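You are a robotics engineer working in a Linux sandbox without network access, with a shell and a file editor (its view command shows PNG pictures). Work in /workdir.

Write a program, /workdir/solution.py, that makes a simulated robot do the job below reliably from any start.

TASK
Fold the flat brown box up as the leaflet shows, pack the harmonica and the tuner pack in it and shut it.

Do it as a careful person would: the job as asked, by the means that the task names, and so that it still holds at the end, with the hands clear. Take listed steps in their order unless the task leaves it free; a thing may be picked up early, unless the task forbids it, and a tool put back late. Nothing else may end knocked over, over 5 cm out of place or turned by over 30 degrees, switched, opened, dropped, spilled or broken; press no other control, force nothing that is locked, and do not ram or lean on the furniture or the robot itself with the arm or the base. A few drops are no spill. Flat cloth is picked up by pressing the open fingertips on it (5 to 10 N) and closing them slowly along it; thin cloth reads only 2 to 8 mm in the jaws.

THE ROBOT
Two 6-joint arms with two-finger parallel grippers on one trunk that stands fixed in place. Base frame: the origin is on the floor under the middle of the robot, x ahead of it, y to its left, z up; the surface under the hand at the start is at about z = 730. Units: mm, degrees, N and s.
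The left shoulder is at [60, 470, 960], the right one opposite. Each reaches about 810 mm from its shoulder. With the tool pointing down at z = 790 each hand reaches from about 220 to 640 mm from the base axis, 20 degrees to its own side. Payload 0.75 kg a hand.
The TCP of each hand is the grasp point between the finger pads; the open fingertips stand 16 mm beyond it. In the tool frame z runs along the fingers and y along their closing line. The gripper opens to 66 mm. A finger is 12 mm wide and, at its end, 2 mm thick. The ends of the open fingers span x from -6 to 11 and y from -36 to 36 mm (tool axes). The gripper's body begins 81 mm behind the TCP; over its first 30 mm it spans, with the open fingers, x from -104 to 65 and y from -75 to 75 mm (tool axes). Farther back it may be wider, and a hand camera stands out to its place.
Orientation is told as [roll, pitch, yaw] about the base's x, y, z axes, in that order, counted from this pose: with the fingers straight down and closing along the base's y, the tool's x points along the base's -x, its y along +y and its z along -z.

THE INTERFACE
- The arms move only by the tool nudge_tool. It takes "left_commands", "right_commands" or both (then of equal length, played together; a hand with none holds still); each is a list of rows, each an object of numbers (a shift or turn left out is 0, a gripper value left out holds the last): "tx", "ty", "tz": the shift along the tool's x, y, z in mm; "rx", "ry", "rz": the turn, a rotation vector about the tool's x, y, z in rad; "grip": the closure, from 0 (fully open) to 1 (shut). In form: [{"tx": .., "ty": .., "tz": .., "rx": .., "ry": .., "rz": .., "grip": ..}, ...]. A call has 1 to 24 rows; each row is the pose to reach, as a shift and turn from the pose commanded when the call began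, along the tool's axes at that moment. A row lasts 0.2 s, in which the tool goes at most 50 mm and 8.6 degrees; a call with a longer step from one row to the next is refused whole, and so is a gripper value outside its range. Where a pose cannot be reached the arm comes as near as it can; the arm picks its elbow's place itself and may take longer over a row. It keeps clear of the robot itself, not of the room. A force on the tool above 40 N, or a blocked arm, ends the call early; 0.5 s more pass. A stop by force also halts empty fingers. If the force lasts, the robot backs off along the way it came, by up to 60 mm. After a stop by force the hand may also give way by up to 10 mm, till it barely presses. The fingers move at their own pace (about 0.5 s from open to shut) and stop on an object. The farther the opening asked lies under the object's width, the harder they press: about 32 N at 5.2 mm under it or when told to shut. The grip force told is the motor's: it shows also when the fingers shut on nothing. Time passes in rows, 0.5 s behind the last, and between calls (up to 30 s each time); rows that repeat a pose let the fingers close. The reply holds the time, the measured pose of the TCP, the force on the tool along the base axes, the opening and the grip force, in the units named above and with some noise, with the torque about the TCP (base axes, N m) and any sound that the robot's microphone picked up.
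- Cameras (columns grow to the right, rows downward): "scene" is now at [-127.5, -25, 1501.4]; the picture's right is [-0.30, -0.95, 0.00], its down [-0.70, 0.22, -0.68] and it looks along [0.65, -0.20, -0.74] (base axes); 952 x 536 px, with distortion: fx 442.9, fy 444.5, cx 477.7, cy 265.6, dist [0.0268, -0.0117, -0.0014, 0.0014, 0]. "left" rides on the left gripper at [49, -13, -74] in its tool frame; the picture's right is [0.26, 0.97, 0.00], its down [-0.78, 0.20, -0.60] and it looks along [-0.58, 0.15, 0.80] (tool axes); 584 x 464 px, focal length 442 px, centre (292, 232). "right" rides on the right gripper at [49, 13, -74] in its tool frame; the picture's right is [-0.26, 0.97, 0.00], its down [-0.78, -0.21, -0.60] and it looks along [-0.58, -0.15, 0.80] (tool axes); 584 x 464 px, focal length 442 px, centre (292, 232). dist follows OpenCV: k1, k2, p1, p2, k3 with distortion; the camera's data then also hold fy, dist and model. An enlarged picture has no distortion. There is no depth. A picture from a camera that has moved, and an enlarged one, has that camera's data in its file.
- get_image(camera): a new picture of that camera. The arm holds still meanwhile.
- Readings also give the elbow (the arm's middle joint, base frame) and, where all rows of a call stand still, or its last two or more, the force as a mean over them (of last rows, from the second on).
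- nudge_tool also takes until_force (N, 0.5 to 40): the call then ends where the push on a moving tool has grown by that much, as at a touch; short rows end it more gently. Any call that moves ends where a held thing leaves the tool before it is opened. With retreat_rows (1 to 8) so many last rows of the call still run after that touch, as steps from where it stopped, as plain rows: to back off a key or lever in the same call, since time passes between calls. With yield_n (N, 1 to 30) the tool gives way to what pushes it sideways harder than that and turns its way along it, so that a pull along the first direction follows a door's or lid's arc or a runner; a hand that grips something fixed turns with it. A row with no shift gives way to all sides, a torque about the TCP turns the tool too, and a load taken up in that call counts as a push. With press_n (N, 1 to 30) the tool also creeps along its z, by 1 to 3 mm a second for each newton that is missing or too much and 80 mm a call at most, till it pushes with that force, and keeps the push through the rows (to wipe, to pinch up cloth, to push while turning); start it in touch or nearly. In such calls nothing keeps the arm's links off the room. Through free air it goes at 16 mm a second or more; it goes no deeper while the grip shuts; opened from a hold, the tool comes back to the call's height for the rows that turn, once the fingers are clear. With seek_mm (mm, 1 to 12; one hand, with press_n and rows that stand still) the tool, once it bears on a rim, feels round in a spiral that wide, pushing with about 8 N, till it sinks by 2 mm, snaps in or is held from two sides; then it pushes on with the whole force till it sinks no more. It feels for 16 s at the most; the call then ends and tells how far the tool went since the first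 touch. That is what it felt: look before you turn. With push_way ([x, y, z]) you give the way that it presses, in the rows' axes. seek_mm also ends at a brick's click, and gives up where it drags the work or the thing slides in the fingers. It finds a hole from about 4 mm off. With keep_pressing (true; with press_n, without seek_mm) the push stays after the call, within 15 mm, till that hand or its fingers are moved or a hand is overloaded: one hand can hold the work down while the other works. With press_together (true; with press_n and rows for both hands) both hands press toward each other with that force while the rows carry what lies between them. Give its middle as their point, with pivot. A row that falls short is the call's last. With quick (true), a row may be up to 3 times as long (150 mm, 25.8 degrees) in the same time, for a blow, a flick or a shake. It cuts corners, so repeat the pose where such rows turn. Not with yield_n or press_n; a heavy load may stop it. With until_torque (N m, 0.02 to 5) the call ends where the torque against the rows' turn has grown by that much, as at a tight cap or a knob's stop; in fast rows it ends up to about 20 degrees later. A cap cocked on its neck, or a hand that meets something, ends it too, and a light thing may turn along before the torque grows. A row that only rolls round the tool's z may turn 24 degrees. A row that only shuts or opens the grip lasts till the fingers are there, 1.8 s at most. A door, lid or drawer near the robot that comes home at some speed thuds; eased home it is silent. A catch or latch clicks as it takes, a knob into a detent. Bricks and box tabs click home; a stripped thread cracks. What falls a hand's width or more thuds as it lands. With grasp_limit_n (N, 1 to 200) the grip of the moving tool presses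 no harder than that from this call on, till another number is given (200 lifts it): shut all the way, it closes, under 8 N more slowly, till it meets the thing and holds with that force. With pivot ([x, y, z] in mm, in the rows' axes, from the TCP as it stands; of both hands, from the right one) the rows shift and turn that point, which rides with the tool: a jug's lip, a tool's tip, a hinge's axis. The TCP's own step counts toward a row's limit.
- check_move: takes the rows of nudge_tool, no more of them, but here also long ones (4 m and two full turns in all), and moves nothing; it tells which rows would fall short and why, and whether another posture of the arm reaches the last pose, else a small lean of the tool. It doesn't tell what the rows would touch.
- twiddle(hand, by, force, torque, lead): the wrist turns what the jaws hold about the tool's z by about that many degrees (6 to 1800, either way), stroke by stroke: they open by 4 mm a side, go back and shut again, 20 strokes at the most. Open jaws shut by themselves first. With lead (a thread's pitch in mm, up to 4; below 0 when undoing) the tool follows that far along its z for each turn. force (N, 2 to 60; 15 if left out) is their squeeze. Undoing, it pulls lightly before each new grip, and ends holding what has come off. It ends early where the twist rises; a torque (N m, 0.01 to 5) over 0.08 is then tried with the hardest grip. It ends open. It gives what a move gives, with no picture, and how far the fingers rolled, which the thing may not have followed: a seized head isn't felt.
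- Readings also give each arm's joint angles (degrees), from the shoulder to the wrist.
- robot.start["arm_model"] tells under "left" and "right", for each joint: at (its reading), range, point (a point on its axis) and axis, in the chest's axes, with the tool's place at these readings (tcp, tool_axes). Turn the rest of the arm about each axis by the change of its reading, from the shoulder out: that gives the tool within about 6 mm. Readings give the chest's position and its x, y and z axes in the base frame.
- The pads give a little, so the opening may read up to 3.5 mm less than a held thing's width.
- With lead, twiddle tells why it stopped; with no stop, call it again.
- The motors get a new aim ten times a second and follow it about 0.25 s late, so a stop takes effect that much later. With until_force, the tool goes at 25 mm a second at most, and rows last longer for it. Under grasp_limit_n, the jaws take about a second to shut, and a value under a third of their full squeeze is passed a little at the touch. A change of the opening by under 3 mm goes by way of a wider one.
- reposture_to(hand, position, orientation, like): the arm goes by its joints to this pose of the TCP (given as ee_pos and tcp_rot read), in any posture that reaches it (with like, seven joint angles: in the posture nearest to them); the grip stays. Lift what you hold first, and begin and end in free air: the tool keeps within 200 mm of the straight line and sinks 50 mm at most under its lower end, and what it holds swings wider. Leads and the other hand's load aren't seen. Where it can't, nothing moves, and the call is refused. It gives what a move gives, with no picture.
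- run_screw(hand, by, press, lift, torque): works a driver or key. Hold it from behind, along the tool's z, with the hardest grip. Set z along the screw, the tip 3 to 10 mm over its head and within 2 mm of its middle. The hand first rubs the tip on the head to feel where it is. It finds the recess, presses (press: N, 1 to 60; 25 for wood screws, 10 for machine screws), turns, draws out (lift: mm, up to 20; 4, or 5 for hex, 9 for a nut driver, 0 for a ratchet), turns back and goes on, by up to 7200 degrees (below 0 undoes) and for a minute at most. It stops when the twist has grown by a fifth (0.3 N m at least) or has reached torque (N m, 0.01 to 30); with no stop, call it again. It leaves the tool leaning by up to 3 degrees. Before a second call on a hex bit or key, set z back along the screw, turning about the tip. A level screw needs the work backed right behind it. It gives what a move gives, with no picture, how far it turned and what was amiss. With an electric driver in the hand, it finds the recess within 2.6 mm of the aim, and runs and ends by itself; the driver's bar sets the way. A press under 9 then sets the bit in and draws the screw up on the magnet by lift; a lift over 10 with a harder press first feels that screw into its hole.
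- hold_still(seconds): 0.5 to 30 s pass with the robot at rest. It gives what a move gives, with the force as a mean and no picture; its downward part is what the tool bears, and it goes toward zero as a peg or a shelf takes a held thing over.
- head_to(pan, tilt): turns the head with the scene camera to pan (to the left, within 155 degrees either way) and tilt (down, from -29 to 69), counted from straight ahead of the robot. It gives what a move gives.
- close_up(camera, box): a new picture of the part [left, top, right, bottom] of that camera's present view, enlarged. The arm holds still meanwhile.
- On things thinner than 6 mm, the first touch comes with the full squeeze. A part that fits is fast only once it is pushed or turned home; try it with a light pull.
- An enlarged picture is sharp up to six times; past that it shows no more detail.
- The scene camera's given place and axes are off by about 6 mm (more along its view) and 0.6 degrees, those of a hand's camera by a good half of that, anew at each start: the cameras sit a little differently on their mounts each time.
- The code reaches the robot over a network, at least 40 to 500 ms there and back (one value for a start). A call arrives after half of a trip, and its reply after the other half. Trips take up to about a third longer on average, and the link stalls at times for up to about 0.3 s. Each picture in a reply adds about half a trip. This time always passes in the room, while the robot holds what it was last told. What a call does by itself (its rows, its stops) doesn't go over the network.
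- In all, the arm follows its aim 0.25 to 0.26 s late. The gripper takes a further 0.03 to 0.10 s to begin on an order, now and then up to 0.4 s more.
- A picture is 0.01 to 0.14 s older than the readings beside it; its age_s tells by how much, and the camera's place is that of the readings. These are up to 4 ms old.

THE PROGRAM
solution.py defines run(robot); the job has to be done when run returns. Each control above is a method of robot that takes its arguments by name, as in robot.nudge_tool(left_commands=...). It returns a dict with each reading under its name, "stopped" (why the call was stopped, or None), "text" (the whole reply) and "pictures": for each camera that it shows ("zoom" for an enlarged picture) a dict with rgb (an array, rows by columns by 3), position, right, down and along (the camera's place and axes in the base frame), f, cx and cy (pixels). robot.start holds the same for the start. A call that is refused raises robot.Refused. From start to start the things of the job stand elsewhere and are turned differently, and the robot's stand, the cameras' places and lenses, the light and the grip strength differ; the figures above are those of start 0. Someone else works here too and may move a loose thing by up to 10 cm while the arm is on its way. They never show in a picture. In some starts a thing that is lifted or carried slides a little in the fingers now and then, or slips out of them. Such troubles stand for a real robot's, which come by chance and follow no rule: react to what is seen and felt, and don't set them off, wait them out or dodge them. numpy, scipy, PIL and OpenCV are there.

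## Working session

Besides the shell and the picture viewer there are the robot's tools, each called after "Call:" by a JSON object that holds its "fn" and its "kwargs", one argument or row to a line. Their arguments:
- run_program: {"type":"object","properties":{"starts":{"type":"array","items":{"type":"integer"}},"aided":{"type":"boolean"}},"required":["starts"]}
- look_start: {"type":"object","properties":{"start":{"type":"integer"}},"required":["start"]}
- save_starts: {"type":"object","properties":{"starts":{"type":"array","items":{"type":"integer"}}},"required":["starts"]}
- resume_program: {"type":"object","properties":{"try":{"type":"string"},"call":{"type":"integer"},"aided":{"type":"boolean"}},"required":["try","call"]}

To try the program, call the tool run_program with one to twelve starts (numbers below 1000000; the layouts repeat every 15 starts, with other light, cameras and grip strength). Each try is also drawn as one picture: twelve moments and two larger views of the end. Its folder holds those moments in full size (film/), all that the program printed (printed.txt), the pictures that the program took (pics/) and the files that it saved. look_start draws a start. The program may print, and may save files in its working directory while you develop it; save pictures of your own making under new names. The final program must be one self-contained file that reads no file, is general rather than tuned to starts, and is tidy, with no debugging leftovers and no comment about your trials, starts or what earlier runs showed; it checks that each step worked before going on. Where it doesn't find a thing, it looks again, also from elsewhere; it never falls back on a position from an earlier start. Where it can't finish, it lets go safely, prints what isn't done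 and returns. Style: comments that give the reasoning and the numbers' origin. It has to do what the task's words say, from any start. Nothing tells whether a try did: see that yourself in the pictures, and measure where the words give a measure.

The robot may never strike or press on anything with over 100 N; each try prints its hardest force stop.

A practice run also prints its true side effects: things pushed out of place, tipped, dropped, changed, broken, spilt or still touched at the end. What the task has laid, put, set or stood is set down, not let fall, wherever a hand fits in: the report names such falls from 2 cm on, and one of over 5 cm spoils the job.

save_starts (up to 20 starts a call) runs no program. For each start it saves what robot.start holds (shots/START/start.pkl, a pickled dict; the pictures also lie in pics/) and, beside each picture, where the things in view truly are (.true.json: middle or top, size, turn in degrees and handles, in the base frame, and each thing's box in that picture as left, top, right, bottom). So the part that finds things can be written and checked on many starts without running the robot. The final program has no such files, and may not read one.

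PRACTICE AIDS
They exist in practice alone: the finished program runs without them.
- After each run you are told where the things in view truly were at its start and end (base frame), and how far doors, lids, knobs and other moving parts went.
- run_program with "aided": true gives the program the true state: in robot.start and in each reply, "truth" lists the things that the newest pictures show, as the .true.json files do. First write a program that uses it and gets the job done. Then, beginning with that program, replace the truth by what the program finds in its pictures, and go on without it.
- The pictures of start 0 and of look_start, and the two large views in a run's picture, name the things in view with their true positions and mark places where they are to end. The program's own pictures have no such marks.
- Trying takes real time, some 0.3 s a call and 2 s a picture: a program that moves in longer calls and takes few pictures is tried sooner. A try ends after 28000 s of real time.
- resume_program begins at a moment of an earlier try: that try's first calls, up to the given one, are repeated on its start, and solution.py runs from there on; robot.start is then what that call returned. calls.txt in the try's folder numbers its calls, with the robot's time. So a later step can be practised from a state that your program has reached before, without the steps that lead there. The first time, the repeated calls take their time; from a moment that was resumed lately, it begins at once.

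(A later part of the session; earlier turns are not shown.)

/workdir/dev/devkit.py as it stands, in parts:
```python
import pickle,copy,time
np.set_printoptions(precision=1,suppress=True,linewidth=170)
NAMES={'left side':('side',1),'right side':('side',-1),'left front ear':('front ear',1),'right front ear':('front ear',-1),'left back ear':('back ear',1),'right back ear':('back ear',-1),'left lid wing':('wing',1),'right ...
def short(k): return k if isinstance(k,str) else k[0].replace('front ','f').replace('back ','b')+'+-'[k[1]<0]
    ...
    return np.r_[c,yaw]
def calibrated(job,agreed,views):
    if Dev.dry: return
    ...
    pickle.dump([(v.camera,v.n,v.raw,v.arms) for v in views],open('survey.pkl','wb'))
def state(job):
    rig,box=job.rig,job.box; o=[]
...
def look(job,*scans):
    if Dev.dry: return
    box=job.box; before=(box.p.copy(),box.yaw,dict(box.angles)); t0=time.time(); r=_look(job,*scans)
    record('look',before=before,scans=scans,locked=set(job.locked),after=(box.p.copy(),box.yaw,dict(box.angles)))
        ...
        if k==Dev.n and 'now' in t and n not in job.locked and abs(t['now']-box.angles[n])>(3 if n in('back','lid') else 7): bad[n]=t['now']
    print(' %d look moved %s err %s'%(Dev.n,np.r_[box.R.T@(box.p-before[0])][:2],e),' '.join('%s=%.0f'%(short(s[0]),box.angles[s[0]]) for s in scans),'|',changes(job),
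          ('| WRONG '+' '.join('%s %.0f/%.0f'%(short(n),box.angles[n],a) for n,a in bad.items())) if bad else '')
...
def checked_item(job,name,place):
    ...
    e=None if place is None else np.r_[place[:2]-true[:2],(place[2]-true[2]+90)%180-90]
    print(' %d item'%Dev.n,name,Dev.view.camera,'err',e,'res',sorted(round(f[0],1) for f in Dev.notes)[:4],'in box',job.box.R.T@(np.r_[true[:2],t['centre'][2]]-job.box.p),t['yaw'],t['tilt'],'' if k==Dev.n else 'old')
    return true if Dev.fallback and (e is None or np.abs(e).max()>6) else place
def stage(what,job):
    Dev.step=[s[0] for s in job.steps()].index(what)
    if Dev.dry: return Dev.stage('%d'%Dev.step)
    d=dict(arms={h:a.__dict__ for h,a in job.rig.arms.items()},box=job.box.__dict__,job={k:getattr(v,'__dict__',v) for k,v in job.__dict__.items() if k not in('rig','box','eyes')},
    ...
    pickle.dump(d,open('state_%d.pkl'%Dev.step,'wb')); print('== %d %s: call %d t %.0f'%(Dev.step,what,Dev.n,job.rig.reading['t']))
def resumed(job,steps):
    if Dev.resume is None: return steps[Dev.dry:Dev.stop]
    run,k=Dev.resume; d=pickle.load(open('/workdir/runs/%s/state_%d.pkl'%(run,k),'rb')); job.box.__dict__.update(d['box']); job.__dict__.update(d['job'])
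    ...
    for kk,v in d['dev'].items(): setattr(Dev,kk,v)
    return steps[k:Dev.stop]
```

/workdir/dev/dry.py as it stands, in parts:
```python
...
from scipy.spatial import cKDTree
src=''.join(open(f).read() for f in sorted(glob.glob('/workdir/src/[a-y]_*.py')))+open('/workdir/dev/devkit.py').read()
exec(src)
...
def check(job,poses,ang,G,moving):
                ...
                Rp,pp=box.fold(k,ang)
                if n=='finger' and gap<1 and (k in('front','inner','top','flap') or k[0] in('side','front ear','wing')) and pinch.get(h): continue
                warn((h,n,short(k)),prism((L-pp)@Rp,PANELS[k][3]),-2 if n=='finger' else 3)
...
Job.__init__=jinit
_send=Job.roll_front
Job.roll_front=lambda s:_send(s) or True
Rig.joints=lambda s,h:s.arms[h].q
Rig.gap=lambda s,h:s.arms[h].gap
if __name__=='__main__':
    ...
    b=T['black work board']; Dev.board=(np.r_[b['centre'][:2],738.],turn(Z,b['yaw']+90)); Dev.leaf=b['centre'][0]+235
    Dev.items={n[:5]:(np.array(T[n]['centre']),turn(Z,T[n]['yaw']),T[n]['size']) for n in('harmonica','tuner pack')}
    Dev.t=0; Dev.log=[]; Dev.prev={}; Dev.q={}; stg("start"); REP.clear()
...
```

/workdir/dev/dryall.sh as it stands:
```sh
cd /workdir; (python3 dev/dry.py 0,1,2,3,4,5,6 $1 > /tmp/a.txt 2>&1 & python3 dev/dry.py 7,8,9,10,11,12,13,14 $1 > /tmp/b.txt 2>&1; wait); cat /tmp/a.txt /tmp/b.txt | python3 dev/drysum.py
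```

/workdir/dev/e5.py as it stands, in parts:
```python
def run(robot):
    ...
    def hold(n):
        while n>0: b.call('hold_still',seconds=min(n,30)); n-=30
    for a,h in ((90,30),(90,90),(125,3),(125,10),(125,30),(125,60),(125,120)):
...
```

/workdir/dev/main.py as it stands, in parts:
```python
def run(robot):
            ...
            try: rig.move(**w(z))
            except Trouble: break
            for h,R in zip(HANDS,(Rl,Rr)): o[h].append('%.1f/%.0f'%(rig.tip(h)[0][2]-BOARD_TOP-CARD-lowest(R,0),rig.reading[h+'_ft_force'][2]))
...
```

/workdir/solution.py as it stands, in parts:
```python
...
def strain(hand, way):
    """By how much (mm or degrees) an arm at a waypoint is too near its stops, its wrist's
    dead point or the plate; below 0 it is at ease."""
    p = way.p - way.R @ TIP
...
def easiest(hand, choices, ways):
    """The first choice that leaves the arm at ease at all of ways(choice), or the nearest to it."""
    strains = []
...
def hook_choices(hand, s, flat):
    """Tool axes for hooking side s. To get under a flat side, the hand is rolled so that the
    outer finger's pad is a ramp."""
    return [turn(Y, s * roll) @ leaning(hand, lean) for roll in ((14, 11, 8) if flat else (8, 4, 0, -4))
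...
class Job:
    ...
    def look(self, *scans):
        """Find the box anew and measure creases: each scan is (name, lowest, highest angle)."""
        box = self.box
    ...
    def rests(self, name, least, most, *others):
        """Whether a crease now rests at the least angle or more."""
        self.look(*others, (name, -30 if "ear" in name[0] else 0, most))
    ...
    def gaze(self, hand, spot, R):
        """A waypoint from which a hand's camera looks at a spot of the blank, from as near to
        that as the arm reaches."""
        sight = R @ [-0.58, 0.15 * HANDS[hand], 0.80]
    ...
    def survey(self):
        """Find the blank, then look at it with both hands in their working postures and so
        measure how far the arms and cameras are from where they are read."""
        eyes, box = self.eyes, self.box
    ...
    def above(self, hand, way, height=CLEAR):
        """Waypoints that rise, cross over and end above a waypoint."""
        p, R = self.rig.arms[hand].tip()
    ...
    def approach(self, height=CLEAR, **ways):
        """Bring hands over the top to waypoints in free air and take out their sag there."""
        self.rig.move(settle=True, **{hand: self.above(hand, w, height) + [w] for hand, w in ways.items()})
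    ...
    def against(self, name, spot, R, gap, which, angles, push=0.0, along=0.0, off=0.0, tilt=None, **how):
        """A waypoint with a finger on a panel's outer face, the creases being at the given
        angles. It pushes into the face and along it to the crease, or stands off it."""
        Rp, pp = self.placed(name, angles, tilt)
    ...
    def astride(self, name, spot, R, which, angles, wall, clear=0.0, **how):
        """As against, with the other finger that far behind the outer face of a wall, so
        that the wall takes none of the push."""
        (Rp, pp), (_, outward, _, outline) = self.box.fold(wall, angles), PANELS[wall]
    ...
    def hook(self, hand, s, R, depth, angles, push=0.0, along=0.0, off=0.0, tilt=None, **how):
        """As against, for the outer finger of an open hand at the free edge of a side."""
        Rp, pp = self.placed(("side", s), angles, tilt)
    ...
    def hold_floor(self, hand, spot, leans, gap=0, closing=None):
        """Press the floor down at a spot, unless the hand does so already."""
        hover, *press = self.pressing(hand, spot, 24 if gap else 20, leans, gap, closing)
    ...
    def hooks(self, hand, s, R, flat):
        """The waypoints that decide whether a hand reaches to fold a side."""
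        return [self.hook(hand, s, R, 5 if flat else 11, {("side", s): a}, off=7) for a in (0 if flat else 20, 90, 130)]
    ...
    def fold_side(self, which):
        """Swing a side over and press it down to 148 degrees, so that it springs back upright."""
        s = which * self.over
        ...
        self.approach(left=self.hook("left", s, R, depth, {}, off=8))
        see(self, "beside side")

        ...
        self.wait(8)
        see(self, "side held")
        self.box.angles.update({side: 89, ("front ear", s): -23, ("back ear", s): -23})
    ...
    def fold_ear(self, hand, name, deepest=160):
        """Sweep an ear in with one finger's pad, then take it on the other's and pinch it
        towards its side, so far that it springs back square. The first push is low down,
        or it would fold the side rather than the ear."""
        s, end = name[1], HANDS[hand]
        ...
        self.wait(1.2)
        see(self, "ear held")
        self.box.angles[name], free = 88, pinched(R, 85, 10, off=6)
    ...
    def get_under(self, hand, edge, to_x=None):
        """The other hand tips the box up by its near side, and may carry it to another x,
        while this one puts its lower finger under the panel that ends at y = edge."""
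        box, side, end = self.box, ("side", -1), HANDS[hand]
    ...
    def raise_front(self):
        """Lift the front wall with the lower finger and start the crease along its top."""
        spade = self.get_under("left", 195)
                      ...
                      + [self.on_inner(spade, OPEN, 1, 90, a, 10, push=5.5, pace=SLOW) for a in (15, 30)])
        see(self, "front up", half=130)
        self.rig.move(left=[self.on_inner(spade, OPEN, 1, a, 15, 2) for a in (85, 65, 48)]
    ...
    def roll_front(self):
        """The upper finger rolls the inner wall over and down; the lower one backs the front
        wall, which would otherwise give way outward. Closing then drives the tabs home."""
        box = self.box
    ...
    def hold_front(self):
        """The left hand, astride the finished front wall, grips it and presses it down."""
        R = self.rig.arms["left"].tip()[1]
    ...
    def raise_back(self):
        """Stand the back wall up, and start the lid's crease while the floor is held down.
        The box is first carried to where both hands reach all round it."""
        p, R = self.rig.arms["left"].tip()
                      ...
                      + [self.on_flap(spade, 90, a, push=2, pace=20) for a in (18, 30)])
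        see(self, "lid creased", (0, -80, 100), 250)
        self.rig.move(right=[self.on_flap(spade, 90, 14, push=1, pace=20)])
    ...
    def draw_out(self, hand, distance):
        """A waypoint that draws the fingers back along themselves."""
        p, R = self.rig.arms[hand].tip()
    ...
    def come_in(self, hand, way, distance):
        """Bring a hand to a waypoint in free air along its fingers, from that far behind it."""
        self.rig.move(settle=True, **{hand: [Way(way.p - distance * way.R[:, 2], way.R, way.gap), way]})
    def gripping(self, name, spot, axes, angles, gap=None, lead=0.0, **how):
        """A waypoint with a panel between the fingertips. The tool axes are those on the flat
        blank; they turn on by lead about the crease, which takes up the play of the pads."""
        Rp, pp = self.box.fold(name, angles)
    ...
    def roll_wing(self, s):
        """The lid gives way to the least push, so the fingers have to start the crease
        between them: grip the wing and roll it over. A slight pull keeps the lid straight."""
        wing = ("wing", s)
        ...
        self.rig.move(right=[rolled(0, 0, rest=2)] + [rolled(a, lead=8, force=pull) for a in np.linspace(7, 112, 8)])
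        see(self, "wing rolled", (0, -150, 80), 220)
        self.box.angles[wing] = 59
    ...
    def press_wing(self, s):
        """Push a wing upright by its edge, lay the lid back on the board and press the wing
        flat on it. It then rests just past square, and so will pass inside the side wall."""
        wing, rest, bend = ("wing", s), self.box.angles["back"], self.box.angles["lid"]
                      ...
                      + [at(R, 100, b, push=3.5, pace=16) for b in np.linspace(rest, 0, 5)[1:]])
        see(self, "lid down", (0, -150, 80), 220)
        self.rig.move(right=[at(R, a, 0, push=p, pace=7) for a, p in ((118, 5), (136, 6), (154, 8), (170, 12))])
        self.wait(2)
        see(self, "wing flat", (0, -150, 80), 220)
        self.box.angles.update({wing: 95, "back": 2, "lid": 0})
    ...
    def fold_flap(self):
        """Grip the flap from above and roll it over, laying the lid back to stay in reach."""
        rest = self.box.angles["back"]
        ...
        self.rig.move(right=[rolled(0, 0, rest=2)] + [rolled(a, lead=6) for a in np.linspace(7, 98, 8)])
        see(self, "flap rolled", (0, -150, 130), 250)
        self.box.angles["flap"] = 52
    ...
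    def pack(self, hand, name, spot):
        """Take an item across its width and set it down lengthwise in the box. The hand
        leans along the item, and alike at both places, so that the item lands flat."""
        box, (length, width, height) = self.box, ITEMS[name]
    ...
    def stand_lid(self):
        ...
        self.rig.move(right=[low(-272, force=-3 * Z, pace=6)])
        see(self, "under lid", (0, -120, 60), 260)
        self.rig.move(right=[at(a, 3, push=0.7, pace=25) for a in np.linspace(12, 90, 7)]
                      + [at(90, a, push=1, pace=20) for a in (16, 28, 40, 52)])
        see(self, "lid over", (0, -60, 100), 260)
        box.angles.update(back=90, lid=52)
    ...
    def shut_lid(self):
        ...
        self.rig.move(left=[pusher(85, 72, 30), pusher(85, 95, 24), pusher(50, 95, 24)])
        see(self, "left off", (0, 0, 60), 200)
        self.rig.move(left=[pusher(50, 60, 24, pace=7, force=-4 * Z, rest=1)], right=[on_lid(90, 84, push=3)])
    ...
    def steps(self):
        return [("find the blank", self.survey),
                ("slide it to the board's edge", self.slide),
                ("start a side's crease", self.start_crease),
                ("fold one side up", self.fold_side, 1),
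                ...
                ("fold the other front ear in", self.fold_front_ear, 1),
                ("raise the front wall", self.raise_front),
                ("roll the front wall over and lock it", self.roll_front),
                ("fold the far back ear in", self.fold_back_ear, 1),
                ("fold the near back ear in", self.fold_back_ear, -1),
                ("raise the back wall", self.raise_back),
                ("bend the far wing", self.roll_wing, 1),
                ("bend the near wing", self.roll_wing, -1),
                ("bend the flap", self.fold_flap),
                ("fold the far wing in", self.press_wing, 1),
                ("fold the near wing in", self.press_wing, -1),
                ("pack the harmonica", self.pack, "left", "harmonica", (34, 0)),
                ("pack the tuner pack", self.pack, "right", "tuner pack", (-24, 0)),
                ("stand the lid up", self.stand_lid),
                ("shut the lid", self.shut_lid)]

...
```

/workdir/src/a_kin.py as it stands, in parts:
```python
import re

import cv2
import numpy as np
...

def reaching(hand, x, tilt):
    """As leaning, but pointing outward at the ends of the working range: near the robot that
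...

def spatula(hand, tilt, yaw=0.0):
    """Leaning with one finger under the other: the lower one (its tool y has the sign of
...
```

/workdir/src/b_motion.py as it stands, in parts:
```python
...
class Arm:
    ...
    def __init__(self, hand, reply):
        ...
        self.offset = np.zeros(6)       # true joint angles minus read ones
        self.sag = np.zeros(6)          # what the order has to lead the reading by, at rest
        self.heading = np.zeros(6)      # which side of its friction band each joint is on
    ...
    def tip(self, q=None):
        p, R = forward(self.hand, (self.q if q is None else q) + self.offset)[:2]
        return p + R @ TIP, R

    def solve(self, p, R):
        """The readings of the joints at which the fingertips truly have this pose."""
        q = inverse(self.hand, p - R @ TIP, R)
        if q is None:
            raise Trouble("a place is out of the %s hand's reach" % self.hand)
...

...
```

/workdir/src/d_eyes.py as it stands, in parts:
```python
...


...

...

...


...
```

```bash
cd /workdir && rm -rf src_old && cp -r src src_old && echo "" > dev/main.py && cat > /tmp/e.py <<'EOF'
exec(open('/workdir/dev/ed.py').read())
with F('src/a_kin.py') as f:
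    f.sub('import re\n','import re\nfrom functools import partial\n')
    f.between('def reaching(','def spatula(','')
with F('src/b_motion.py') as f:
    f.sub('''        self.sag = np.zeros(6) ''','''        self.height = 0.0               # how far the fingertips are above where those put them
        self.sag = np.zeros(6) ''')
    f.sub('return p + R @ TIP, R\n','return p + R @ TIP + self.height * Z, R\n')
    f.sub('q = inverse(self.hand, p - R @ TIP, R)','q = inverse(self.hand, p - R @ TIP - self.height * Z, R)')
with F('src/d_eyes.py') as f:
    f.between('def scan(','def find_board(','''def scan(view, box, name, low, high):
    """Set a crease to the angle that its panels' edges bear out best: those that are found
    count for an angle, those that are missing against it, and fluted ones twice, as nothing
    else looks like them. Where the view cannot tell, the expected angle wins."""
    names, scale, expected = family(name), view.scale(box.p), box.angles[name]
    lever = max(max(np.array(PANELS[n][3]) @ PANELS[name][1][:2]) for n in names) - PANELS[name][2]

    def support(angle):
        box.angles[name] = angle
        outline = Outline(box, view, names)
        value = view.likeness(*view.project(*outline.pieces(box)), outline.fluted, 2 * scale, 0.8 * scale)[1].max(1)
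        return np.where(outline.fluted, 2 * (value > 0.62) - 1, (value > 0.3) - 0.5).sum() - abs(angle - expected) / 30

    box.angles[name] = max(np.arange(low, high, np.degrees(3 / lever)), key=support)


def locate(view, box, scans, locked):
    """Find the box near where it was, and measure the scanned creases. Returns the share of
    its edges that agree."""
    unsure = {panel for name, *_ in scans for panel in family(name)}
    free = [name for name in PANELS if (box.angles[name] or name in unsure) and name not in locked]
    fit(view, box, [name for name in PANELS if name not in unsure], [name for name in free if name not in unsure])
    for name, low, high in scans:
        scan(view, box, name, low, high)
    return fit(view, box, free=[name for name in free if box.angles[name] or name == "lid"])


''')
    f.sub('''panels. Returns how many pieces of edge bear that out, and how many ought to."""''','''panels. Returns the share of the pieces of edge that bear that out."""''')
    f.sub('return int((np.abs(misses(x)) < 0.9 * scale).sum()), len(seen)','return (np.abs(misses(x)) < 0.9 * scale).sum() / (len(seen) + 5)')
    f.between('def find_item(','class Eyes:','''def find_item(view, name, board):
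    """An item's x, y and the yaw of its length, or None. At one of many thresholds, a patch
    of its colour has to have the outline of the orange pack, or of the harmonica's cover,
    which is brighter than the board and bluer than wood or card."""
    red, green, blue = np.moveaxis(cv2.GaussianBlur(view.rgb, (0, 0), 1), 2, 0)
    if name == "harmonica":
        colour, corners = blue - 0.6 * red, grid([-42, 42], [-10.5, 10.5], [17, 20])
    else:
        colour, corners = red - 1.2 * green, grid([-35, 35], [-24, 24], [0, 22])
    directions, fits = np.array([turn(Z, a)[:2, 0] for a in range(0, 360, 12)]).T, []
    for threshold in 14 * 1.25 ** np.arange(9):
        mask = cv2.morphologyEx((colour > threshold).astype(np.uint8), cv2.MORPH_OPEN, np.ones((3, 3)))
        for patch in cv2.findContours(mask, cv2.RETR_LIST, cv2.CHAIN_APPROX_SIMPLE)[0]:
            (*middle, ), sides, _ = cv2.minAreaRect(patch)
            ray = view.pose[1] @ np.r_[(middle - view.centre) / view.focus, 1]
            guess = view.pose[0] + ray * (BOARD_TOP + corners[:, 2].mean() - view.pose[0][2]) / ray[2]
            scale, extent = view.scale(guess), (patch[:, 0] @ directions).max(0)
            if (ray[2] > 0 or cv2.contourArea(patch) < 500 * scale ** 2 or max(sides) > 150 * scale
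                    or abs((guess - board.p) @ board.R[:, 0]) > BOARD_WIDTH / 2 + 70):
                continue

            def misses(x):
                points = [x[0], x[1], BOARD_TOP] + corners @ turn(Z, x[2]).T
                return ((view.pixels(points) @ directions).max(0) - extent) / scale

            x = min((np.r_[guess[:2], yaw] for yaw in range(0, 180, 15)), key=lambda x: np.abs(misses(x)).mean())
            x = solve(misses, x, x, np.array([50, 50, 500]), 4)
            fits.append((np.abs(misses(x)).mean(), *x))
    note(view, fits)
    return np.array(min(fits)[1:]) if fits and min(fits)[0] < 1.8 else None


''')
EOF
python3 /tmp/e.py && cat > src/e_job.py <<'EOF'

# ---------------------------------------------------------------------------- the job

CLEAR = 80.0                # fingertip height that passes over the 53 mm walls and the ears
LID_BACK = "back", 0, 60    # the scan for an open lid, which leans with the back wall
# The hand for each item, its width, and its place in the box: clear of the wings and the
# flap, and with room for a finger between the two.
ITEMS = {"harmonica": ("left", 27, (34, 0)), "tuner pack": ("right", 48, (-24, 0))}
# Where each hand pushes the blank: the half width and the y of the inner wall and the flap.
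ENDS = {"left": (82.6, 163), "right": (72.7, -305)}


def strain(hand, way):
    """By how much (mm or degrees) an arm at a waypoint is too near its stops, its wrist's
    dead point or the plate; below 0 it is at ease."""
    p = way.p - way.R @ TIP
    stretch, q = np.linalg.norm(p - HAND * way.R[:, 2] - shoulder(hand)) - REACH, inverse(hand, p, way.R)
    if q is None:
        return stretch
    room = ((p + BODY @ way.R.T)[:, ::2] - PLATE).max(1).min()
    return max(stretch, 19 - q[4], q[4] - 120, abs(q[5]) - 168, 10 - room)


def easiest(hand, choices, ways):
    """The first choice that leaves the arm at ease at all of ways(choice), or the nearest to it."""
    strains = []
    for choice in choices:
        strains.append(max(strain(hand, w) for w in ways(choice)))
        if strains[-1] < 0:
            return choice
    if min(strains) > 8:
        raise Trouble("a place is out of the %s hand's reach" % hand)
    return choices[np.argmin(strains)]


def hook_choices(hand, s, flat):
    """Tool axes for hooking side s. To get under a flat side, the hand is rolled so that the
    outer finger's pad is a ramp."""
    return [turn(Y, s * roll) @ leaning(hand, lean) for roll in ((14, 11, 8) if flat else (8, 4, 0, -4))
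            for lean in (22, 15, 29, 36, 42, 8)]


def raised(way, height):
    return Way(way.p + height * Z, way.R, way.gap)


class Job:
    def __init__(self, robot):
        self.rig = Rig(robot)
        self.eyes = Eyes(self.rig)
        self.box = Box(420, 30, 0)      # the middle of the space before the robot
        self.board = None
        self.goal = 35                  # how far from the board's middle the blank is to lie
        self.locked = set()             # creases that the tabs hold square
        self.set_down = set()           # items that a hand has put down in the box

    # ---- looking

    def look(self, *scans):
        """Find the box anew and measure creases: each scan is (name, lowest, highest angle)."""
        box = self.box
        corners = [box.corners({scan[0]: scan[end] for scan in scans}) for end in (1, 2)]
        view = self.eyes.scene(np.concatenate(corners + [box.corners()]), 30)
        if checked_look(locate(view, box, scans, self.locked)) < 0.4:
            raise Trouble("the box is not where it was")

    def rests(self, name, least, most, *others):
        """Whether a crease now rests at the least angle or more."""
        self.look(*others, (name, -30 if "ear" in name[0] else 0, most))
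        return self.box.angles[name] >= least

    def look_again(self):
        """Take the hands out of the picture and search for the box, which may have been moved."""
        self.park()
        if self.board:
            view = self.eyes.scene(self.box.corners(), 130)
            search(view, self.box, 112, 30)
            fit(view, self.box)

    def gaze(self, hand, spot, R):
        """A waypoint from which a hand's camera looks at a spot of the blank, from as near to
        that as the arm reaches."""
        sight = R @ [-0.58, 0.15 * HANDS[hand], 0.80]
        tip = np.array([*spot, 0]) + sight * 125 / sight[2] - 25 * R[:, 0]
        ways = [self.box.way(tip, R, OPEN) for _ in range(12)]
        for i, way in enumerate(ways):
            way.p[0] = np.clip(way.p[0], 300, 470)
            way.p[:2] += unit(shoulder(hand) - way.p)[:2] * 15 * i
        return easiest(hand, ways, lambda way: [way])

    def survey(self):
        """Find the blank, then look at it with both hands in their working postures and so
        measure how far the arms and cameras are from where they are read."""
        eyes, box = self.eyes, self.box
        wide = eyes.scene(box.corners(), 130)
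        search(wide, box, 144, 15)
        if checked_look(fit(wide, box)) < 0.2:
            raise Trouble("the blank is not in sight")
        views = [wide]
        for left, right in ((((70, 130), spatula("left", 35)), ((70, -270), spatula("right", 40))),
                            (((-80, 130), leaning("left", 25, -X)), ((-70, -160), leaning("right", 8))),
                            (((60, 110), spatula("left", 0)), ((80, -150), spatula("right", 10))),
                            (((-70, 110), leaning("left", 12)), ((-80, -270), leaning("right", 25, X)))):
            self.rig.move(settle=True, left=[self.gaze("left", *left)], right=[self.gaze("right", *right)])
            views += [eyes.hand(hand) for hand in HANDS]
        views.append(eyes.scene(box.corners(), 40))
        if eyes.calibrate(box, views):
            self.feel_blank()
            self.board = find_board(wide, box)
        calibrated(self, views)

    def feel_blank(self):
        """Pictures tell heights least well, so each hand also presses on the blank. Under that
        load the fingers give by about 0.6 mm."""
        ways = {hand: self.pressing(hand, (0, y), 20, (26, 32, 20)) for hand, y in zip(HANDS, (90, -170))}
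        self.approach(**{hand: ways[hand][0] for hand in HANDS})
        self.rig.move(**{hand: ways[hand][1:] + ways[hand][2:] for hand in HANDS})
        for hand, arm in self.rig.arms.items():
            p, R = self.rig.tip(hand)
            arm.height += BOARD_TOP + CARD - 0.6 + lowest(R, 0) - p[2]
        self.rig.move(**{hand: self.let_up(hand, 40) for hand in HANDS})

    # ---- small moves

    def above(self, hand, way, height=CLEAR):
        """Waypoints that rise, cross over and end above a waypoint."""
        p, R = self.rig.arms[hand].tip()
        z = max(BOARD_TOP + height, p[2])
        rise = [Way([p[0], p[1], z], R)] if p[2] < z - 1 else []
        return rise + [Way([way.p[0], way.p[1], max(z, way.p[2])], way.R, way.gap)]

    def approach(self, height=CLEAR, **ways):
        """Bring hands over the top to waypoints in free air and take out their sag there."""
        self.rig.move(settle=True, **{hand: self.above(hand, w, height) + [w] for hand, w in ways.items()})

    def come_in(self, hand, way, distance):
        """Bring a hand to a waypoint in free air along its fingers, from that far behind it."""
        behind = Way(way.p - distance * way.R[:, 2], way.R, way.gap)
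        self.rig.move(settle=True, **{hand: self.above(hand, behind, 0) + [behind, way]})

    def let_up(self, hand, height=8.0):
        """Waypoints that take the push off and rise."""
        p, R = self.rig.arms[hand].tip()
        return [Way(p + Z, R), Way(p + height * Z, R)]

    def let_go(self, hand):
        """Waypoints that take the push off and open the fingers from what they may grip."""
        p, R = self.rig.arms[hand].tip()
        return [Way(p, R), Way(p, R, min(OPEN, self.rig.gap(hand) + 20), rest=1)]

    def draw_out(self, hand, distance):
        """A waypoint that draws the fingers back along themselves."""
        p, R = self.rig.arms[hand].tip()
        return Way(p - distance * R[:, 2], R)

    def park(self):
        """Let go and rise so high that the hands hide neither the box nor the items."""
        height, ways = max(190, self.box.corners()[:, 2].max() - BOARD_TOP + 50), {}
        for hand, y in zip(HANDS, (130, -170)):
            p, R = self.rig.arms[hand].tip()
            goal = Way([np.clip(self.box.p[0] + 20, 400, 480), self.box.p[1] + y, BOARD_TOP + height], leaning(hand, 15), OPEN)
            ways[hand] = [raised(goal, max(0, p[2] - goal.p[2])), goal]
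            if p[2] < goal.p[2] - 20:
                out = self.draw_out(hand, min(70, goal.p[2] - p[2]))
                ways[hand][:0] = self.let_go(hand) + [out, raised(out, max(0, goal.p[2] - 30 - out.p[2]))]
        self.rig.move(settle=True, **ways)

    def pressing(self, hand, spot, force, leans, gap=0, closing=None):
        """A hovering waypoint, and those from there to the fingertips pressing on a spot."""
        def ways(R):
            p = np.array([*spot, CARD + lowest(R, gap)])
            return [self.box.way(p + 22 * Z, R, gap), self.box.way(p + 2 * Z, R, pace=SLOW),
                    self.box.way(p, R, force=-force * Z)]
        choices = [turn(Y, -out) @ leaning(hand, lean, closing) for out in (0, -4, -8, 6, 12, 18, 24, 30) for lean in leans]
        return ways(easiest(hand, choices, ways))

    def holds(self, hand, way):
        """Whether a hand is pressing down at a waypoint."""
        arm = self.rig.arms[hand]
        return arm.force[2] < -15 and np.linalg.norm(arm.tip()[0] - way.p) < 8

    def hold_floor(self, hand, spot, leans, gap=0, closing=None):
        """Press the floor down at a spot, unless the hand does so already."""
        hover, *press = self.pressing(hand, spot, 24 if gap else 20, leans, gap, closing)
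        if not self.holds(hand, press[-1]):
            self.rig.move(**{hand: self.let_up(hand) + self.above(hand, hover) + [hover] + press})

    def placed(self, name, angles, tilt):
        Rp, pp = self.box.fold(name, angles)
        return (tilt[0] @ Rp, tilt[0] @ pp + tilt[1]) if tilt else (Rp, pp)

    def against(self, name, spot, R, gap, which, angles, push=0.0, along=0.0, off=0.0, tilt=None, **how):
        """A waypoint with a finger on a panel's outer face, the creases being at the given
        angles. It pushes into the face and along it to the crease, or stands off it."""
        Rp, pp = self.placed(name, angles, tilt)
        p = touching(name, (Rp, pp), spot, R, gap, which) - off * Rp[:, 2]
        way = self.box.way(p, R, gap, Rp @ (push * Z - along * PANELS[name][1]), **how)
        way.angles, way.tilt = angles, tilt
        return way

    def astride(self, name, spot, R, which, angles, wall, clear=0.0, **how):
        """As against, with the other finger that far behind the outer face of a wall, so
        that the wall takes none of the push."""
        (Rp, pp), (_, outward, _, outline) = self.box.fold(wall, angles), PANELS[wall]
        shut = touching(name, self.box.fold(name, angles), spot, R, 0, which)
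        points, apart = (shut + finger(-which, 0) @ R.T - pp) @ Rp, -which * R[:, 1] @ Rp
        gap = OPEN
        for _ in range(2):
            height = (points + gap * apart) @ outward
            low = height < max(max(np.array(outline) @ outward[:2]), height.min() + 1)
            gap = min(OPEN, (points[low, 2].max() + clear) / -apart[2])
        return self.against(name, spot, R, gap, which, angles, **how)

    def hook(self, hand, s, R, depth, angles, push=0.0, along=0.0, off=0.0, tilt=None, **how):
        """As against, for the outer finger of an open hand at the free edge of a side."""
        Rp, pp = self.placed(("side", s), angles, tilt)
        p = hooking(("side", s), (Rp, pp), depth, R, OPEN, s * HANDS[hand]) + [s * off, 60 * HANDS[hand], 0]
        way = self.box.way(p, R, OPEN, Rp @ (push * Z - along * s * X), **how)
        way.angles, way.tilt = angles, tilt
        return way

    def gripping(self, name, spot, axes, angles, gap=None, lead=0.0, **how):
        """A waypoint with a panel between the fingertips. The tool axes are those on the flat
        blank; they turn on by lead about the crease, which takes up the play of the pads."""
        Rp, pp = self.box.fold(name, angles)
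        R = Rp @ turn(np.cross(PANELS[name][1], Z), lead) @ axes
        way = self.box.way(pp + Rp @ [*spot, CARD / 2], R, gap, **how)
        way.angles = angles
        return way

    def wait(self, seconds):
        self.rig.call("hold_still", seconds=seconds)

    # ---- the sides

    def hooks(self, hand, s, R, flat):
        """The waypoints that decide whether a hand reaches to fold a side."""
        return [self.hook(hand, s, R, 5 if flat else 11, {("side", s): a}, off=7) for a in (0 if flat else 20, 90, 130)]

    def hook_axes(self, hand, s, flat):
        return easiest(hand, hook_choices(hand, s, flat), lambda R: self.hooks(hand, s, R, flat))

    def choose_goal(self):
        """The place across the board at which one side overhangs it, by 9 mm or more, and both
        sides are reached most easily. Beyond x = 432 or 460 the far ears are out of reach."""
        def effort(goal):
            s, there = np.sign(goal), self.board.p - self.box.p + goal * self.board.R[:, 0]
            return max(-6, *(min(max(strain("left", Way(way.p + there, way.R)) for way in self.hooks("left", side, R, side == s))
                                 for R in hook_choices("left", side, side == s)) for side in (1, -1)))

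        goals = [goal for goal in (35, -35, -45, -55, -65) if self.board.p[0] + goal < (460 if goal > 0 else 432)]
        self.goal = min(goals + [-75], key=effort)

    def short(self, hand):
        """How far that hand's end of the blank has yet to slide."""
        return self.goal - (self.box.p + self.box.R @ Y * ENDS[hand][1] - self.board.p) @ self.board.R[:, 0]

    def overhangs(self):
        return all(abs(self.short(hand)) < 5 for hand in HANDS)

    def slide(self):
        """No finger gets under card that lies flat, so push the blank till a side overhangs the
        board. A finger's pad pushes each end's edge: its slanted back would pin the card down."""
        box = self.box

        def pushes(hand):
            s, (x, y) = np.sign(self.short(hand)), ENDS[hand]

            def ways(R):
                start = ([-s * (x + 10), y, 0] + R @ Y * s * HANDS[hand] * OPEN / 2) * [1, 1, 0] + lowest(R, OPEN) * Z
                end = start + X * (self.short(hand) + s * 10)
                return [box.way(start + 15 * Z, R, OPEN), box.way(start, R, force=-5 * Z, pace=SLOW, rest=1),
                        box.way(end, R, force=s * 3 * X - 5 * Z, pace=7, rest=1),
                        box.way(end - 4 * s * X, R), box.way(end - 4 * s * X + 25 * Z, R)]

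            return ways(easiest(hand, [turn(Z, yaw) @ turn(Y, -s * 8) @ leaning(hand, lean) for yaw in (0, 12, -12, 24, -24)
                                       for lean in (22, 15, 29, 36, 42, 8)], ways))

        self.choose_goal()
        say("goal", self.goal)
        self.approach(**{hand: pushes(hand)[0] for hand in HANDS})
        before = box.p
        self.look()
        if np.linalg.norm(box.p - before) > 4:
            raise Trouble("the blank was moved")
        self.rig.move(**{hand: pushes(hand) for hand in HANDS})
        box.put(*(box.p + self.board.R[:, 0] * (0.65 * self.short("left") + 0.35 * self.short("right")))[:2], self.board.yaw)
        self.look()

    def start_crease(self, s):
        """Side s lies on the board: press it flat and tip the rest of the blank up by the
        overhanging one, which leaves it raised. The nearer hand takes the far side."""
        if not self.overhangs():
            self.slide()
        hand, presser = ("right", "left") if s > 0 and self.box.p[1] > 40 else ("left", "right")
        R = self.hook_axes(hand, -s, True)

        def tipped(angle, **how):
            T = turn(Y, s * angle)
            return self.hook(hand, -s, R, 5, {("side", s): angle}, tilt=(T, (np.eye(3) - T) @ [s * 86.5, 0, CARD / 2]), **how)

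        hover, *press = self.pressing(presser, (126 if s > 0 else -114, 45 * HANDS[presser]), 20, (20, 12, 28, 36))
        self.approach(**{hand: raised(tipped(0, off=7), 20), presser: hover})
        self.rig.move(**{hand: [tipped(0, off=7, pace=SLOW, rest=1)], presser: press})
        see(self, "beside")
        self.rig.move(**{hand: [tipped(0, along=7, pace=4, rest=1)]
                         + [tipped(a, along=7, push=1.5, pace=20) for a in (4, 12, 24, 36, 48)]})
        self.wait(2)
        see(self, "tipped")
        self.rig.move(**{hand: [tipped(a, along=4, pace=30) for a in (36, 24, 12, 5)]
                         + [tipped(0, along=3, pace=SLOW), tipped(0, off=7)]})
        self.box.angles["side", s] = 15
        self.rig.move(**{hand: self.let_up(hand, 60), presser: self.let_up(presser, 60)})

    def hold_blank(self):
        self.hold_floor("right", (0, -50), (42, 36, 30))

    def fold_side(self, s):
        """Swing a side over and press it down to 148 degrees, so that it springs back upright."""
        side = "side", s
        flat = self.box.angles[side] < 7
        rest = 0 if flat else self.box.angles[side]
        R, depth = self.hook_axes("left", s, flat), 5 if flat else min(11, 1 + 0.9 * rest)

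        def at(angle, **how):
            below = np.interp(angle, (40, 80), (depth, 12)) if angle < 90 else 12 * np.sin(np.radians(angle))
            return self.hook("left", s, R, below, {side: angle}, **how)

        self.hold_blank()
        self.approach(left=at(rest, off=8))
        see(self, "beside side")
        along = 11 if flat else 5
        self.rig.move(left=[at(rest, along=along, pace=4, rest=1)] + [
            at(a, along=np.interp(a, (30, 80), (along, 0)), push=min(4.5, (a - rest) / (3 if flat else 15)), pace=SLOW)
            for a in np.arange(132, rest + 3, -10)[::-1]] + [at(148, push=14, pace=4)])
        self.wait(8)
        see(self, "side held")
        self.box.angles.update({side: 87, ("front ear", s): -11, ("back ear", s): -11})
        self.rig.move(left=[at(a) for a in (135, 118, 100, 86)] + [at(86, off=7), raised(at(86, off=7), 45)])
        self.rig.move(left=[self.draw_out("left", 40)])

    # ---- the ears

    def fold_front_ear(self, s):
        self.hold_blank()
        self.fold_ear("left", ("front ear", s))

    def fold_back_ear(self, s):
        self.hold_front()
        self.rig.move(right=self.let_up("right"))
        self.fold_ear("right", ("back ear", s))

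    def fold_ear(self, hand, name):
        """Sweep an ear in with one finger's pad, then take it on the other's and pinch it
        towards its side, to 160 degrees, from where it springs back square. The first push
        is low down, or it would fold the side rather than the ear."""
        s, end = name[1], HANDS[hand]
        side, outer = ("side", s), s * end

        def swept(R, angle, **how):
            return self.against(name, (s * 103, end * 120), R, 36, outer, {name: angle, side: 89}, **how)

        def pinched(R, angle, clear=0.0, **how):
            return self.astride(name, (s * 112, end * 120), R, -outer, {name: angle, side: 94}, side, clear, **how)

        R = easiest(hand, [turn(Y, -out) @ leaning(hand, lean) for out in (0, 8, 16) for lean in (30, 22, 38, 14)],
                    lambda R: [swept(R, -30, off=10), swept(R, 100), pinched(R, 45, off=12), pinched(R, 160)])
        self.approach(**{hand: swept(R, -32, off=7)})
        self.box.angles[name] = 50
        start = pinched(R, 42, 20, off=12)
        back = swept(R, 45, off=5)
        self.rig.move(**{hand: [swept(R, a, push=np.interp(a, (-25, 20), (0, 1.5)), pace=14) for a in np.linspace(-25, 100, 8)]
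                         + [swept(R, 72), back, Way(back.p + self.box.R @ [0, end * 32, 0], back.R),
                            Way(start.p + self.box.R @ [0, end * 20, 0], start.R, OPEN), start]})
        self.rig.move(**{hand: [pinched(R, a, np.interp(a, (95, 135), (16, 0)), push=0.7, pace=12)
                                for a in np.linspace(50, 160, 8)]})
        self.wait(1.2)
        see(self, "ear held")
        self.box.angles[name], free = 89, pinched(R, 85, 10, off=6)
        self.rig.move(**{hand: [pinched(R, a, pace=16) for a in (140, 120, 100)] + [pinched(R, 86, 6), free, raised(free, 55)]})
        self.rig.move(**{hand: [self.draw_out(hand, 70)]})

    # ---- the front wall

    def get_under(self, hand, edge, to_x=None):
        """The other hand tips the box up by its near side, and may carry it to another x,
        while this one puts its lower finger under the panel that ends at y = edge."""
        box, side, end = self.box, ("side", -1), HANDS[hand]
        holder = "left" if hand == "right" else "right"
        Rp, pp = box.fold(side)
        grip, T = pp + Rp @ [-116, 0, CARD / 2], turn(X, end * 7)
        pivot = Y * (-200 if end > 0 else 83)
        up = pivot + T @ (grip - pivot) + 6 * Z
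        R = easiest(holder, [turn(Y, box.angles[side] - 90) @ leaning(holder, lean, -X) for lean in (18, 10, 2, 26)],
                    lambda R: [box.way(grip, R), box.way(up, T @ R)])
        take, lift = box.way(grip, R, 40), box.way(up, T @ R, pace=SLOW)
        if to_x:
            box.put(to_x, box.p[1], 0)
        spade = easiest(hand, [spatula(hand, 42, yaw) for yaw in (0, 10, 20)], lambda R: [box.way([-20, end * 30, 55], R)])

        def lower_tip(inward, z, **how):
            return box.way([-20, edge - end * inward, z] - end * spade @ Y * OPEN / 2, spade, OPEN, **how)

        self.rig.move(**{holder: self.let_go(holder)})
        self.approach(**{holder: take, hand: lower_tip(-18, 24)})
        self.rig.move(**{holder: [Way(take.p, take.R, 0, rest=2), lift, box.way(up, T @ R, pace=SLOW)]})
        see(self, "lifted", (0, -60, 0), 330)
        self.rig.move(**{hand: [lower_tip(8, 22, pace=12), lower_tip(24, 13, pace=12)]})
        self.rig.move(**{holder: [box.way(grip + 3 * Z, R, pace=SLOW), box.way(grip + 3 * Z, R, 40, rest=1)]})
        return spade

    def on_inner(self, R, gap, which, front, top, inner, **how):
        spot = (-20, 175) if which > 0 else (-42, 182)
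        return self.against("inner", spot, R, gap, which, {"front": front, "top": top, "inner": inner}, **how)

    def hold_middle(self):
        self.hold_floor("right", (40, -15), (42, 36, 30))

    def raise_front(self):
        """Lift the front wall with the lower finger and start the crease along its top."""
        spade = self.get_under("left", 195)
        self.hold_middle()
        self.box.angles["front"] = 9
        self.look(("front", 0, 40))
        self.rig.move(left=[self.on_inner(spade, OPEN, 1, a, 4, 3, push=2.5, pace=16) for a in (20, 34, 48, 62, 76, 90)]
                      + [self.on_inner(spade, OPEN, 1, 90, a, 10, push=5.5, pace=SLOW) for a in (15, 30)])
        see(self, "front up", half=130)
        self.rig.move(left=[self.on_inner(spade, OPEN, 1, a, 15, 2) for a in (85, 65, 48)]
                      + [self.on_inner(spade, OPEN, 1, 48, 15, 2, off=8)])
        self.box.angles.update(front=45, top=10)
        p, R = self.rig.arms["left"].tip()
        self.rig.move(left=[Way(p + self.box.R @ [0, 50, 25], R)])

    def front_axes(self, lean):
        """The left hand's axes astride the front wall."""
        out = easiest("left", range(0, 26, 5), lambda out: [self.box.way([-42, 70, 14], turn(Y, -out) @ spatula("left", -6))])
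        return turn(Y, -out) @ spatula("left", lean)

    def roll_front(self):
        """The upper finger rolls the inner wall over and down; the lower one backs the front
        wall, which would otherwise give way outward. Closing then drives the tabs home."""
        box, R = self.box, self.front_axes(25)

        def straddle(total):
            top, R = min(97, 0.84 * total), self.front_axes(np.interp(total, (95, 155), (25, -6)))
            return self.astride("inner", (-42, 183), R, -1, {"front": 90, "top": top, "inner": total - top},
                                "front", pace=6, push=4)

        def rock(lean, gap=None, y=78.2, rest=1):
            return box.way([-42, y, 14], self.front_axes(lean), gap, rest=rest)

        self.hold_middle()
        start = self.on_inner(R, 58, -1, 42, 8, 0, off=16)
        behind = Way(start.p + box.R @ [0, 8, 30], start.R, 58)
        self.rig.move(left=self.above("left", behind, 0) + [behind, start])
        see(self, "behind", half=130)
        self.rig.move(left=[self.on_inner(R, 58, -1, a, 10, 2, push=2, pace=14) for a in (45, 60, 75, 89)]
                      + [self.on_inner(R, 58, -1, 90, 0.8 * a, 0.2 * a, push=3.5, pace=SLOW) for a in (30, 45, 60, 75)])
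        self.rig.sounds = ""
        self.rig.move(left=[straddle(a) for a in (90, 105, 120, 133, 146, 158)])
        self.rig.move(left=[rock(-6, 0, 72), rock(0, y=75), rock(5), rock(0, rest=0), rock(-6)])
        for _ in range(6):
            self.rig.move(left=[rock(-6, 14), rock(5), rock(5, 0, rest=2), rock(0, rest=0), rock(-7)])
            see(self, "rocked", half=130)
            if self.rig.sounds.count("click") >= 2:
                self.locked = {"front", "top", "inner", *((name, s) for name in ("side", "front ear") for s in (1, -1))}
                box.angles.update(dict.fromkeys(self.locked, 90))
                break
        self.rig.move(left=[rock(-7, 30), rock(0), raised(rock(0), CLEAR)])

    def front_locked(self):
        """Whether both tabs were heard to click home, and the box has the shape that goes with it."""
        self.look()
        return bool(self.locked)

    # ---- the back wall and the lid

    def hold_front(self):
        """The left hand, astride the finished front wall, grips it and presses it down."""
        grip = self.box.way([-42, 78.2, 16], self.front_axes(0), 30)
        if not self.holds("left", grip):
            self.rig.move(left=self.let_go("left"))
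            self.approach(left=grip)
            self.rig.move(left=[Way(grip.p, grip.R, 0, rest=2), Way(grip.p, grip.R, force=-20 * Z)])

    def hold_tub(self):
        self.hold_floor("left", (0, 14), (20, 16, 24), OPEN, -X)

    def raise_back(self):
        """Stand the back wall up, and start the lid's crease while the floor is held down.
        The box is first carried to where both hands reach all round it."""
        spade = self.get_under("right", -332, max(385, self.board.p[0] - BOARD_WIDTH / 2 + 88))

        def at(back, lid, **how):
            return self.against("flap", (-20, -308), spade, OPEN, -1, {"back": back, "lid": lid, "flap": 2}, **how)

        self.hold_tub()
        self.box.angles.update(back=3, lid=3)
        self.look(("back", 0, 20))
        self.rig.move(right=[at(a, 7, push=1, pace=30) for a in np.linspace(8, 90, 8)]
                      + [at(90, a, push=2, pace=20) for a in (18, 30)])
        see(self, "lid creased", (0, -80, 100), 250)
        self.rig.move(right=[at(90, 14, push=1, pace=20)])
        self.wait(3)
        self.rig.move(right=[at(a, 8) for a in (88, 74, 60, 46, 36, 28)])
        self.box.angles.update(back=37, lid=6)
        self.rig.move(right=[self.draw_out("right", 145)])

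    def roll_wing(self, s):
        """The lid gives way to the least push, so the fingers have to start the crease
        between them: grip the wing and roll it over. A slight pull keeps the lid straight."""
        wing = "wing", s
        rest, pull = self.box.angles[wing], self.box.fold("lid")[0] @ (-2 * Y)

        def rolled(angle, gap=None, **how):
            return self.gripping(wing, (s * 112, -252), aim([-s * 0.15, 1, 0], Z), {wing: angle}, gap, **how)

        self.hold_tub()
        self.come_in("right", rolled(rest, OPEN), 95)
        self.rig.move(right=[rolled(rest, 0, rest=2)] + [rolled(a, lead=8, force=pull) for a in np.linspace(rest + 7, 112, 8)])
        see(self, "wing rolled", (0, -150, 80), 220)
        self.box.angles[wing] = 61
        self.rig.move(right=[rolled(a) for a in (95, 75, 60)] + [rolled(60, 40, rest=1)])
        self.rig.move(right=[self.draw_out("right", 95)])

    def fold_flap(self):
        """Grip the flap from above and roll it over, laying the lid back to stay in reach."""
        rest, back = self.box.angles["flap"], self.box.angles["back"]

        def rolled(angle, gap=None, **how):
            angles = {"flap": angle, "back": np.interp(angle, (40, 100), (back, 25))}
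            return self.gripping("flap", (-25, -312), aim(Y, Z), angles, gap, **how)

        self.hold_tub()
        self.come_in("right", rolled(rest, OPEN), 45)
        self.rig.move(right=[rolled(rest, 0, rest=2)] + [rolled(a, lead=6) for a in np.linspace(rest + 7, 98, 8)])
        see(self, "flap rolled", (0, -150, 130), 250)
        self.box.angles["flap"] = 52
        self.rig.move(right=[rolled(a) for a in (84, 68, 52)] + [rolled(52, 40, rest=1)])
        self.rig.move(right=[self.draw_out("right", 40)])

    def press_wing(self, s):
        """Push a wing upright by its edge, lay the lid back on the board and press the wing
        flat on it. It then rests just past square, and so will pass inside the side wall."""
        wing, rest, bend = ("wing", s), self.box.angles["back"], self.box.angles["lid"]
        first = min(self.box.angles[wing], 62)

        def at(R, angle, back, **how):
            angles = {wing: angle, "back": back, "lid": bend * back / max(rest, 1)}
            return self.against(wing, (s * 113, -225), R, OPEN, -s, angles, **how)

        R = easiest("right", [turn(Y, -s * roll) @ leaning("right", lean) for lean in (14, 22, 30) for roll in (6, 0)],
                    lambda R: [at(R, 55, rest, off=14), at(R, 95, rest), at(R, 100, 0), at(R, 170, 0)])
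        start = at(R, first - 6, rest, off=14)
        self.hold_tub()
        self.approach(start.p[2] - BOARD_TOP + 60, right=start)
        self.rig.move(right=[at(R, a, rest, push=p, pace=SLOW) for a, p in ((first, 0), (78, 1.5), (95, 3))]
                      + [at(R, 100, b, push=3.5, pace=16) for b in np.linspace(rest, 0, 5)[1:]])
        see(self, "lid down", (0, -150, 80), 220)
        self.rig.move(right=[at(R, a, 0, push=p, pace=7) for a, p in ((118, 5), (136, 6), (154, 8), (170, 12))])
        self.wait(3)
        see(self, "wing flat", (0, -150, 80), 220)
        self.box.angles.update({wing: 96, "back": 3, "lid": 3})
        self.rig.move(right=[at(R, a, 0) for a in (150, 130, 110)] + [at(R, 95, 2), at(R, 90, 4, off=8)])
        self.rig.move(right=[self.draw_out("right", 80)])

    # ---- packing

    def seek(self, name):
        """Where an item lies: at its end of the board, in the box, or anywhere else on it."""
        box, hand = self.box, ITEMS[name][0]
        ends = [280, 0, -440, -220, 440] if hand == "left" else [-440, 0, 280, -220, -580]
        for y in sorted(ends, key=lambda y: y != 0 or name not in self.set_down):
            middle = self.board.p + self.board.R[:, 1] * ((box.p - self.board.p) @ self.board.R[:, 1] + y)
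            place = checked_item(self, name, find_item(self.eyes.scene(np.array([middle]), 170), name, self.board))
            if place is not None:
                return place
        raise Trouble("the %s is not in sight" % name)

    def pack(self, name):
        """Take an item across its width and set it down lengthwise in the box. The hand
        leans along the item, and alike at both places, so that the item lands flat."""
        box, (hand, width, spot) = self.box, ITEMS[name]

        def ways(place):
            inside_box = np.abs((place[:2] - box.p[:2]) @ box.R[:2, :2]).max() < 80
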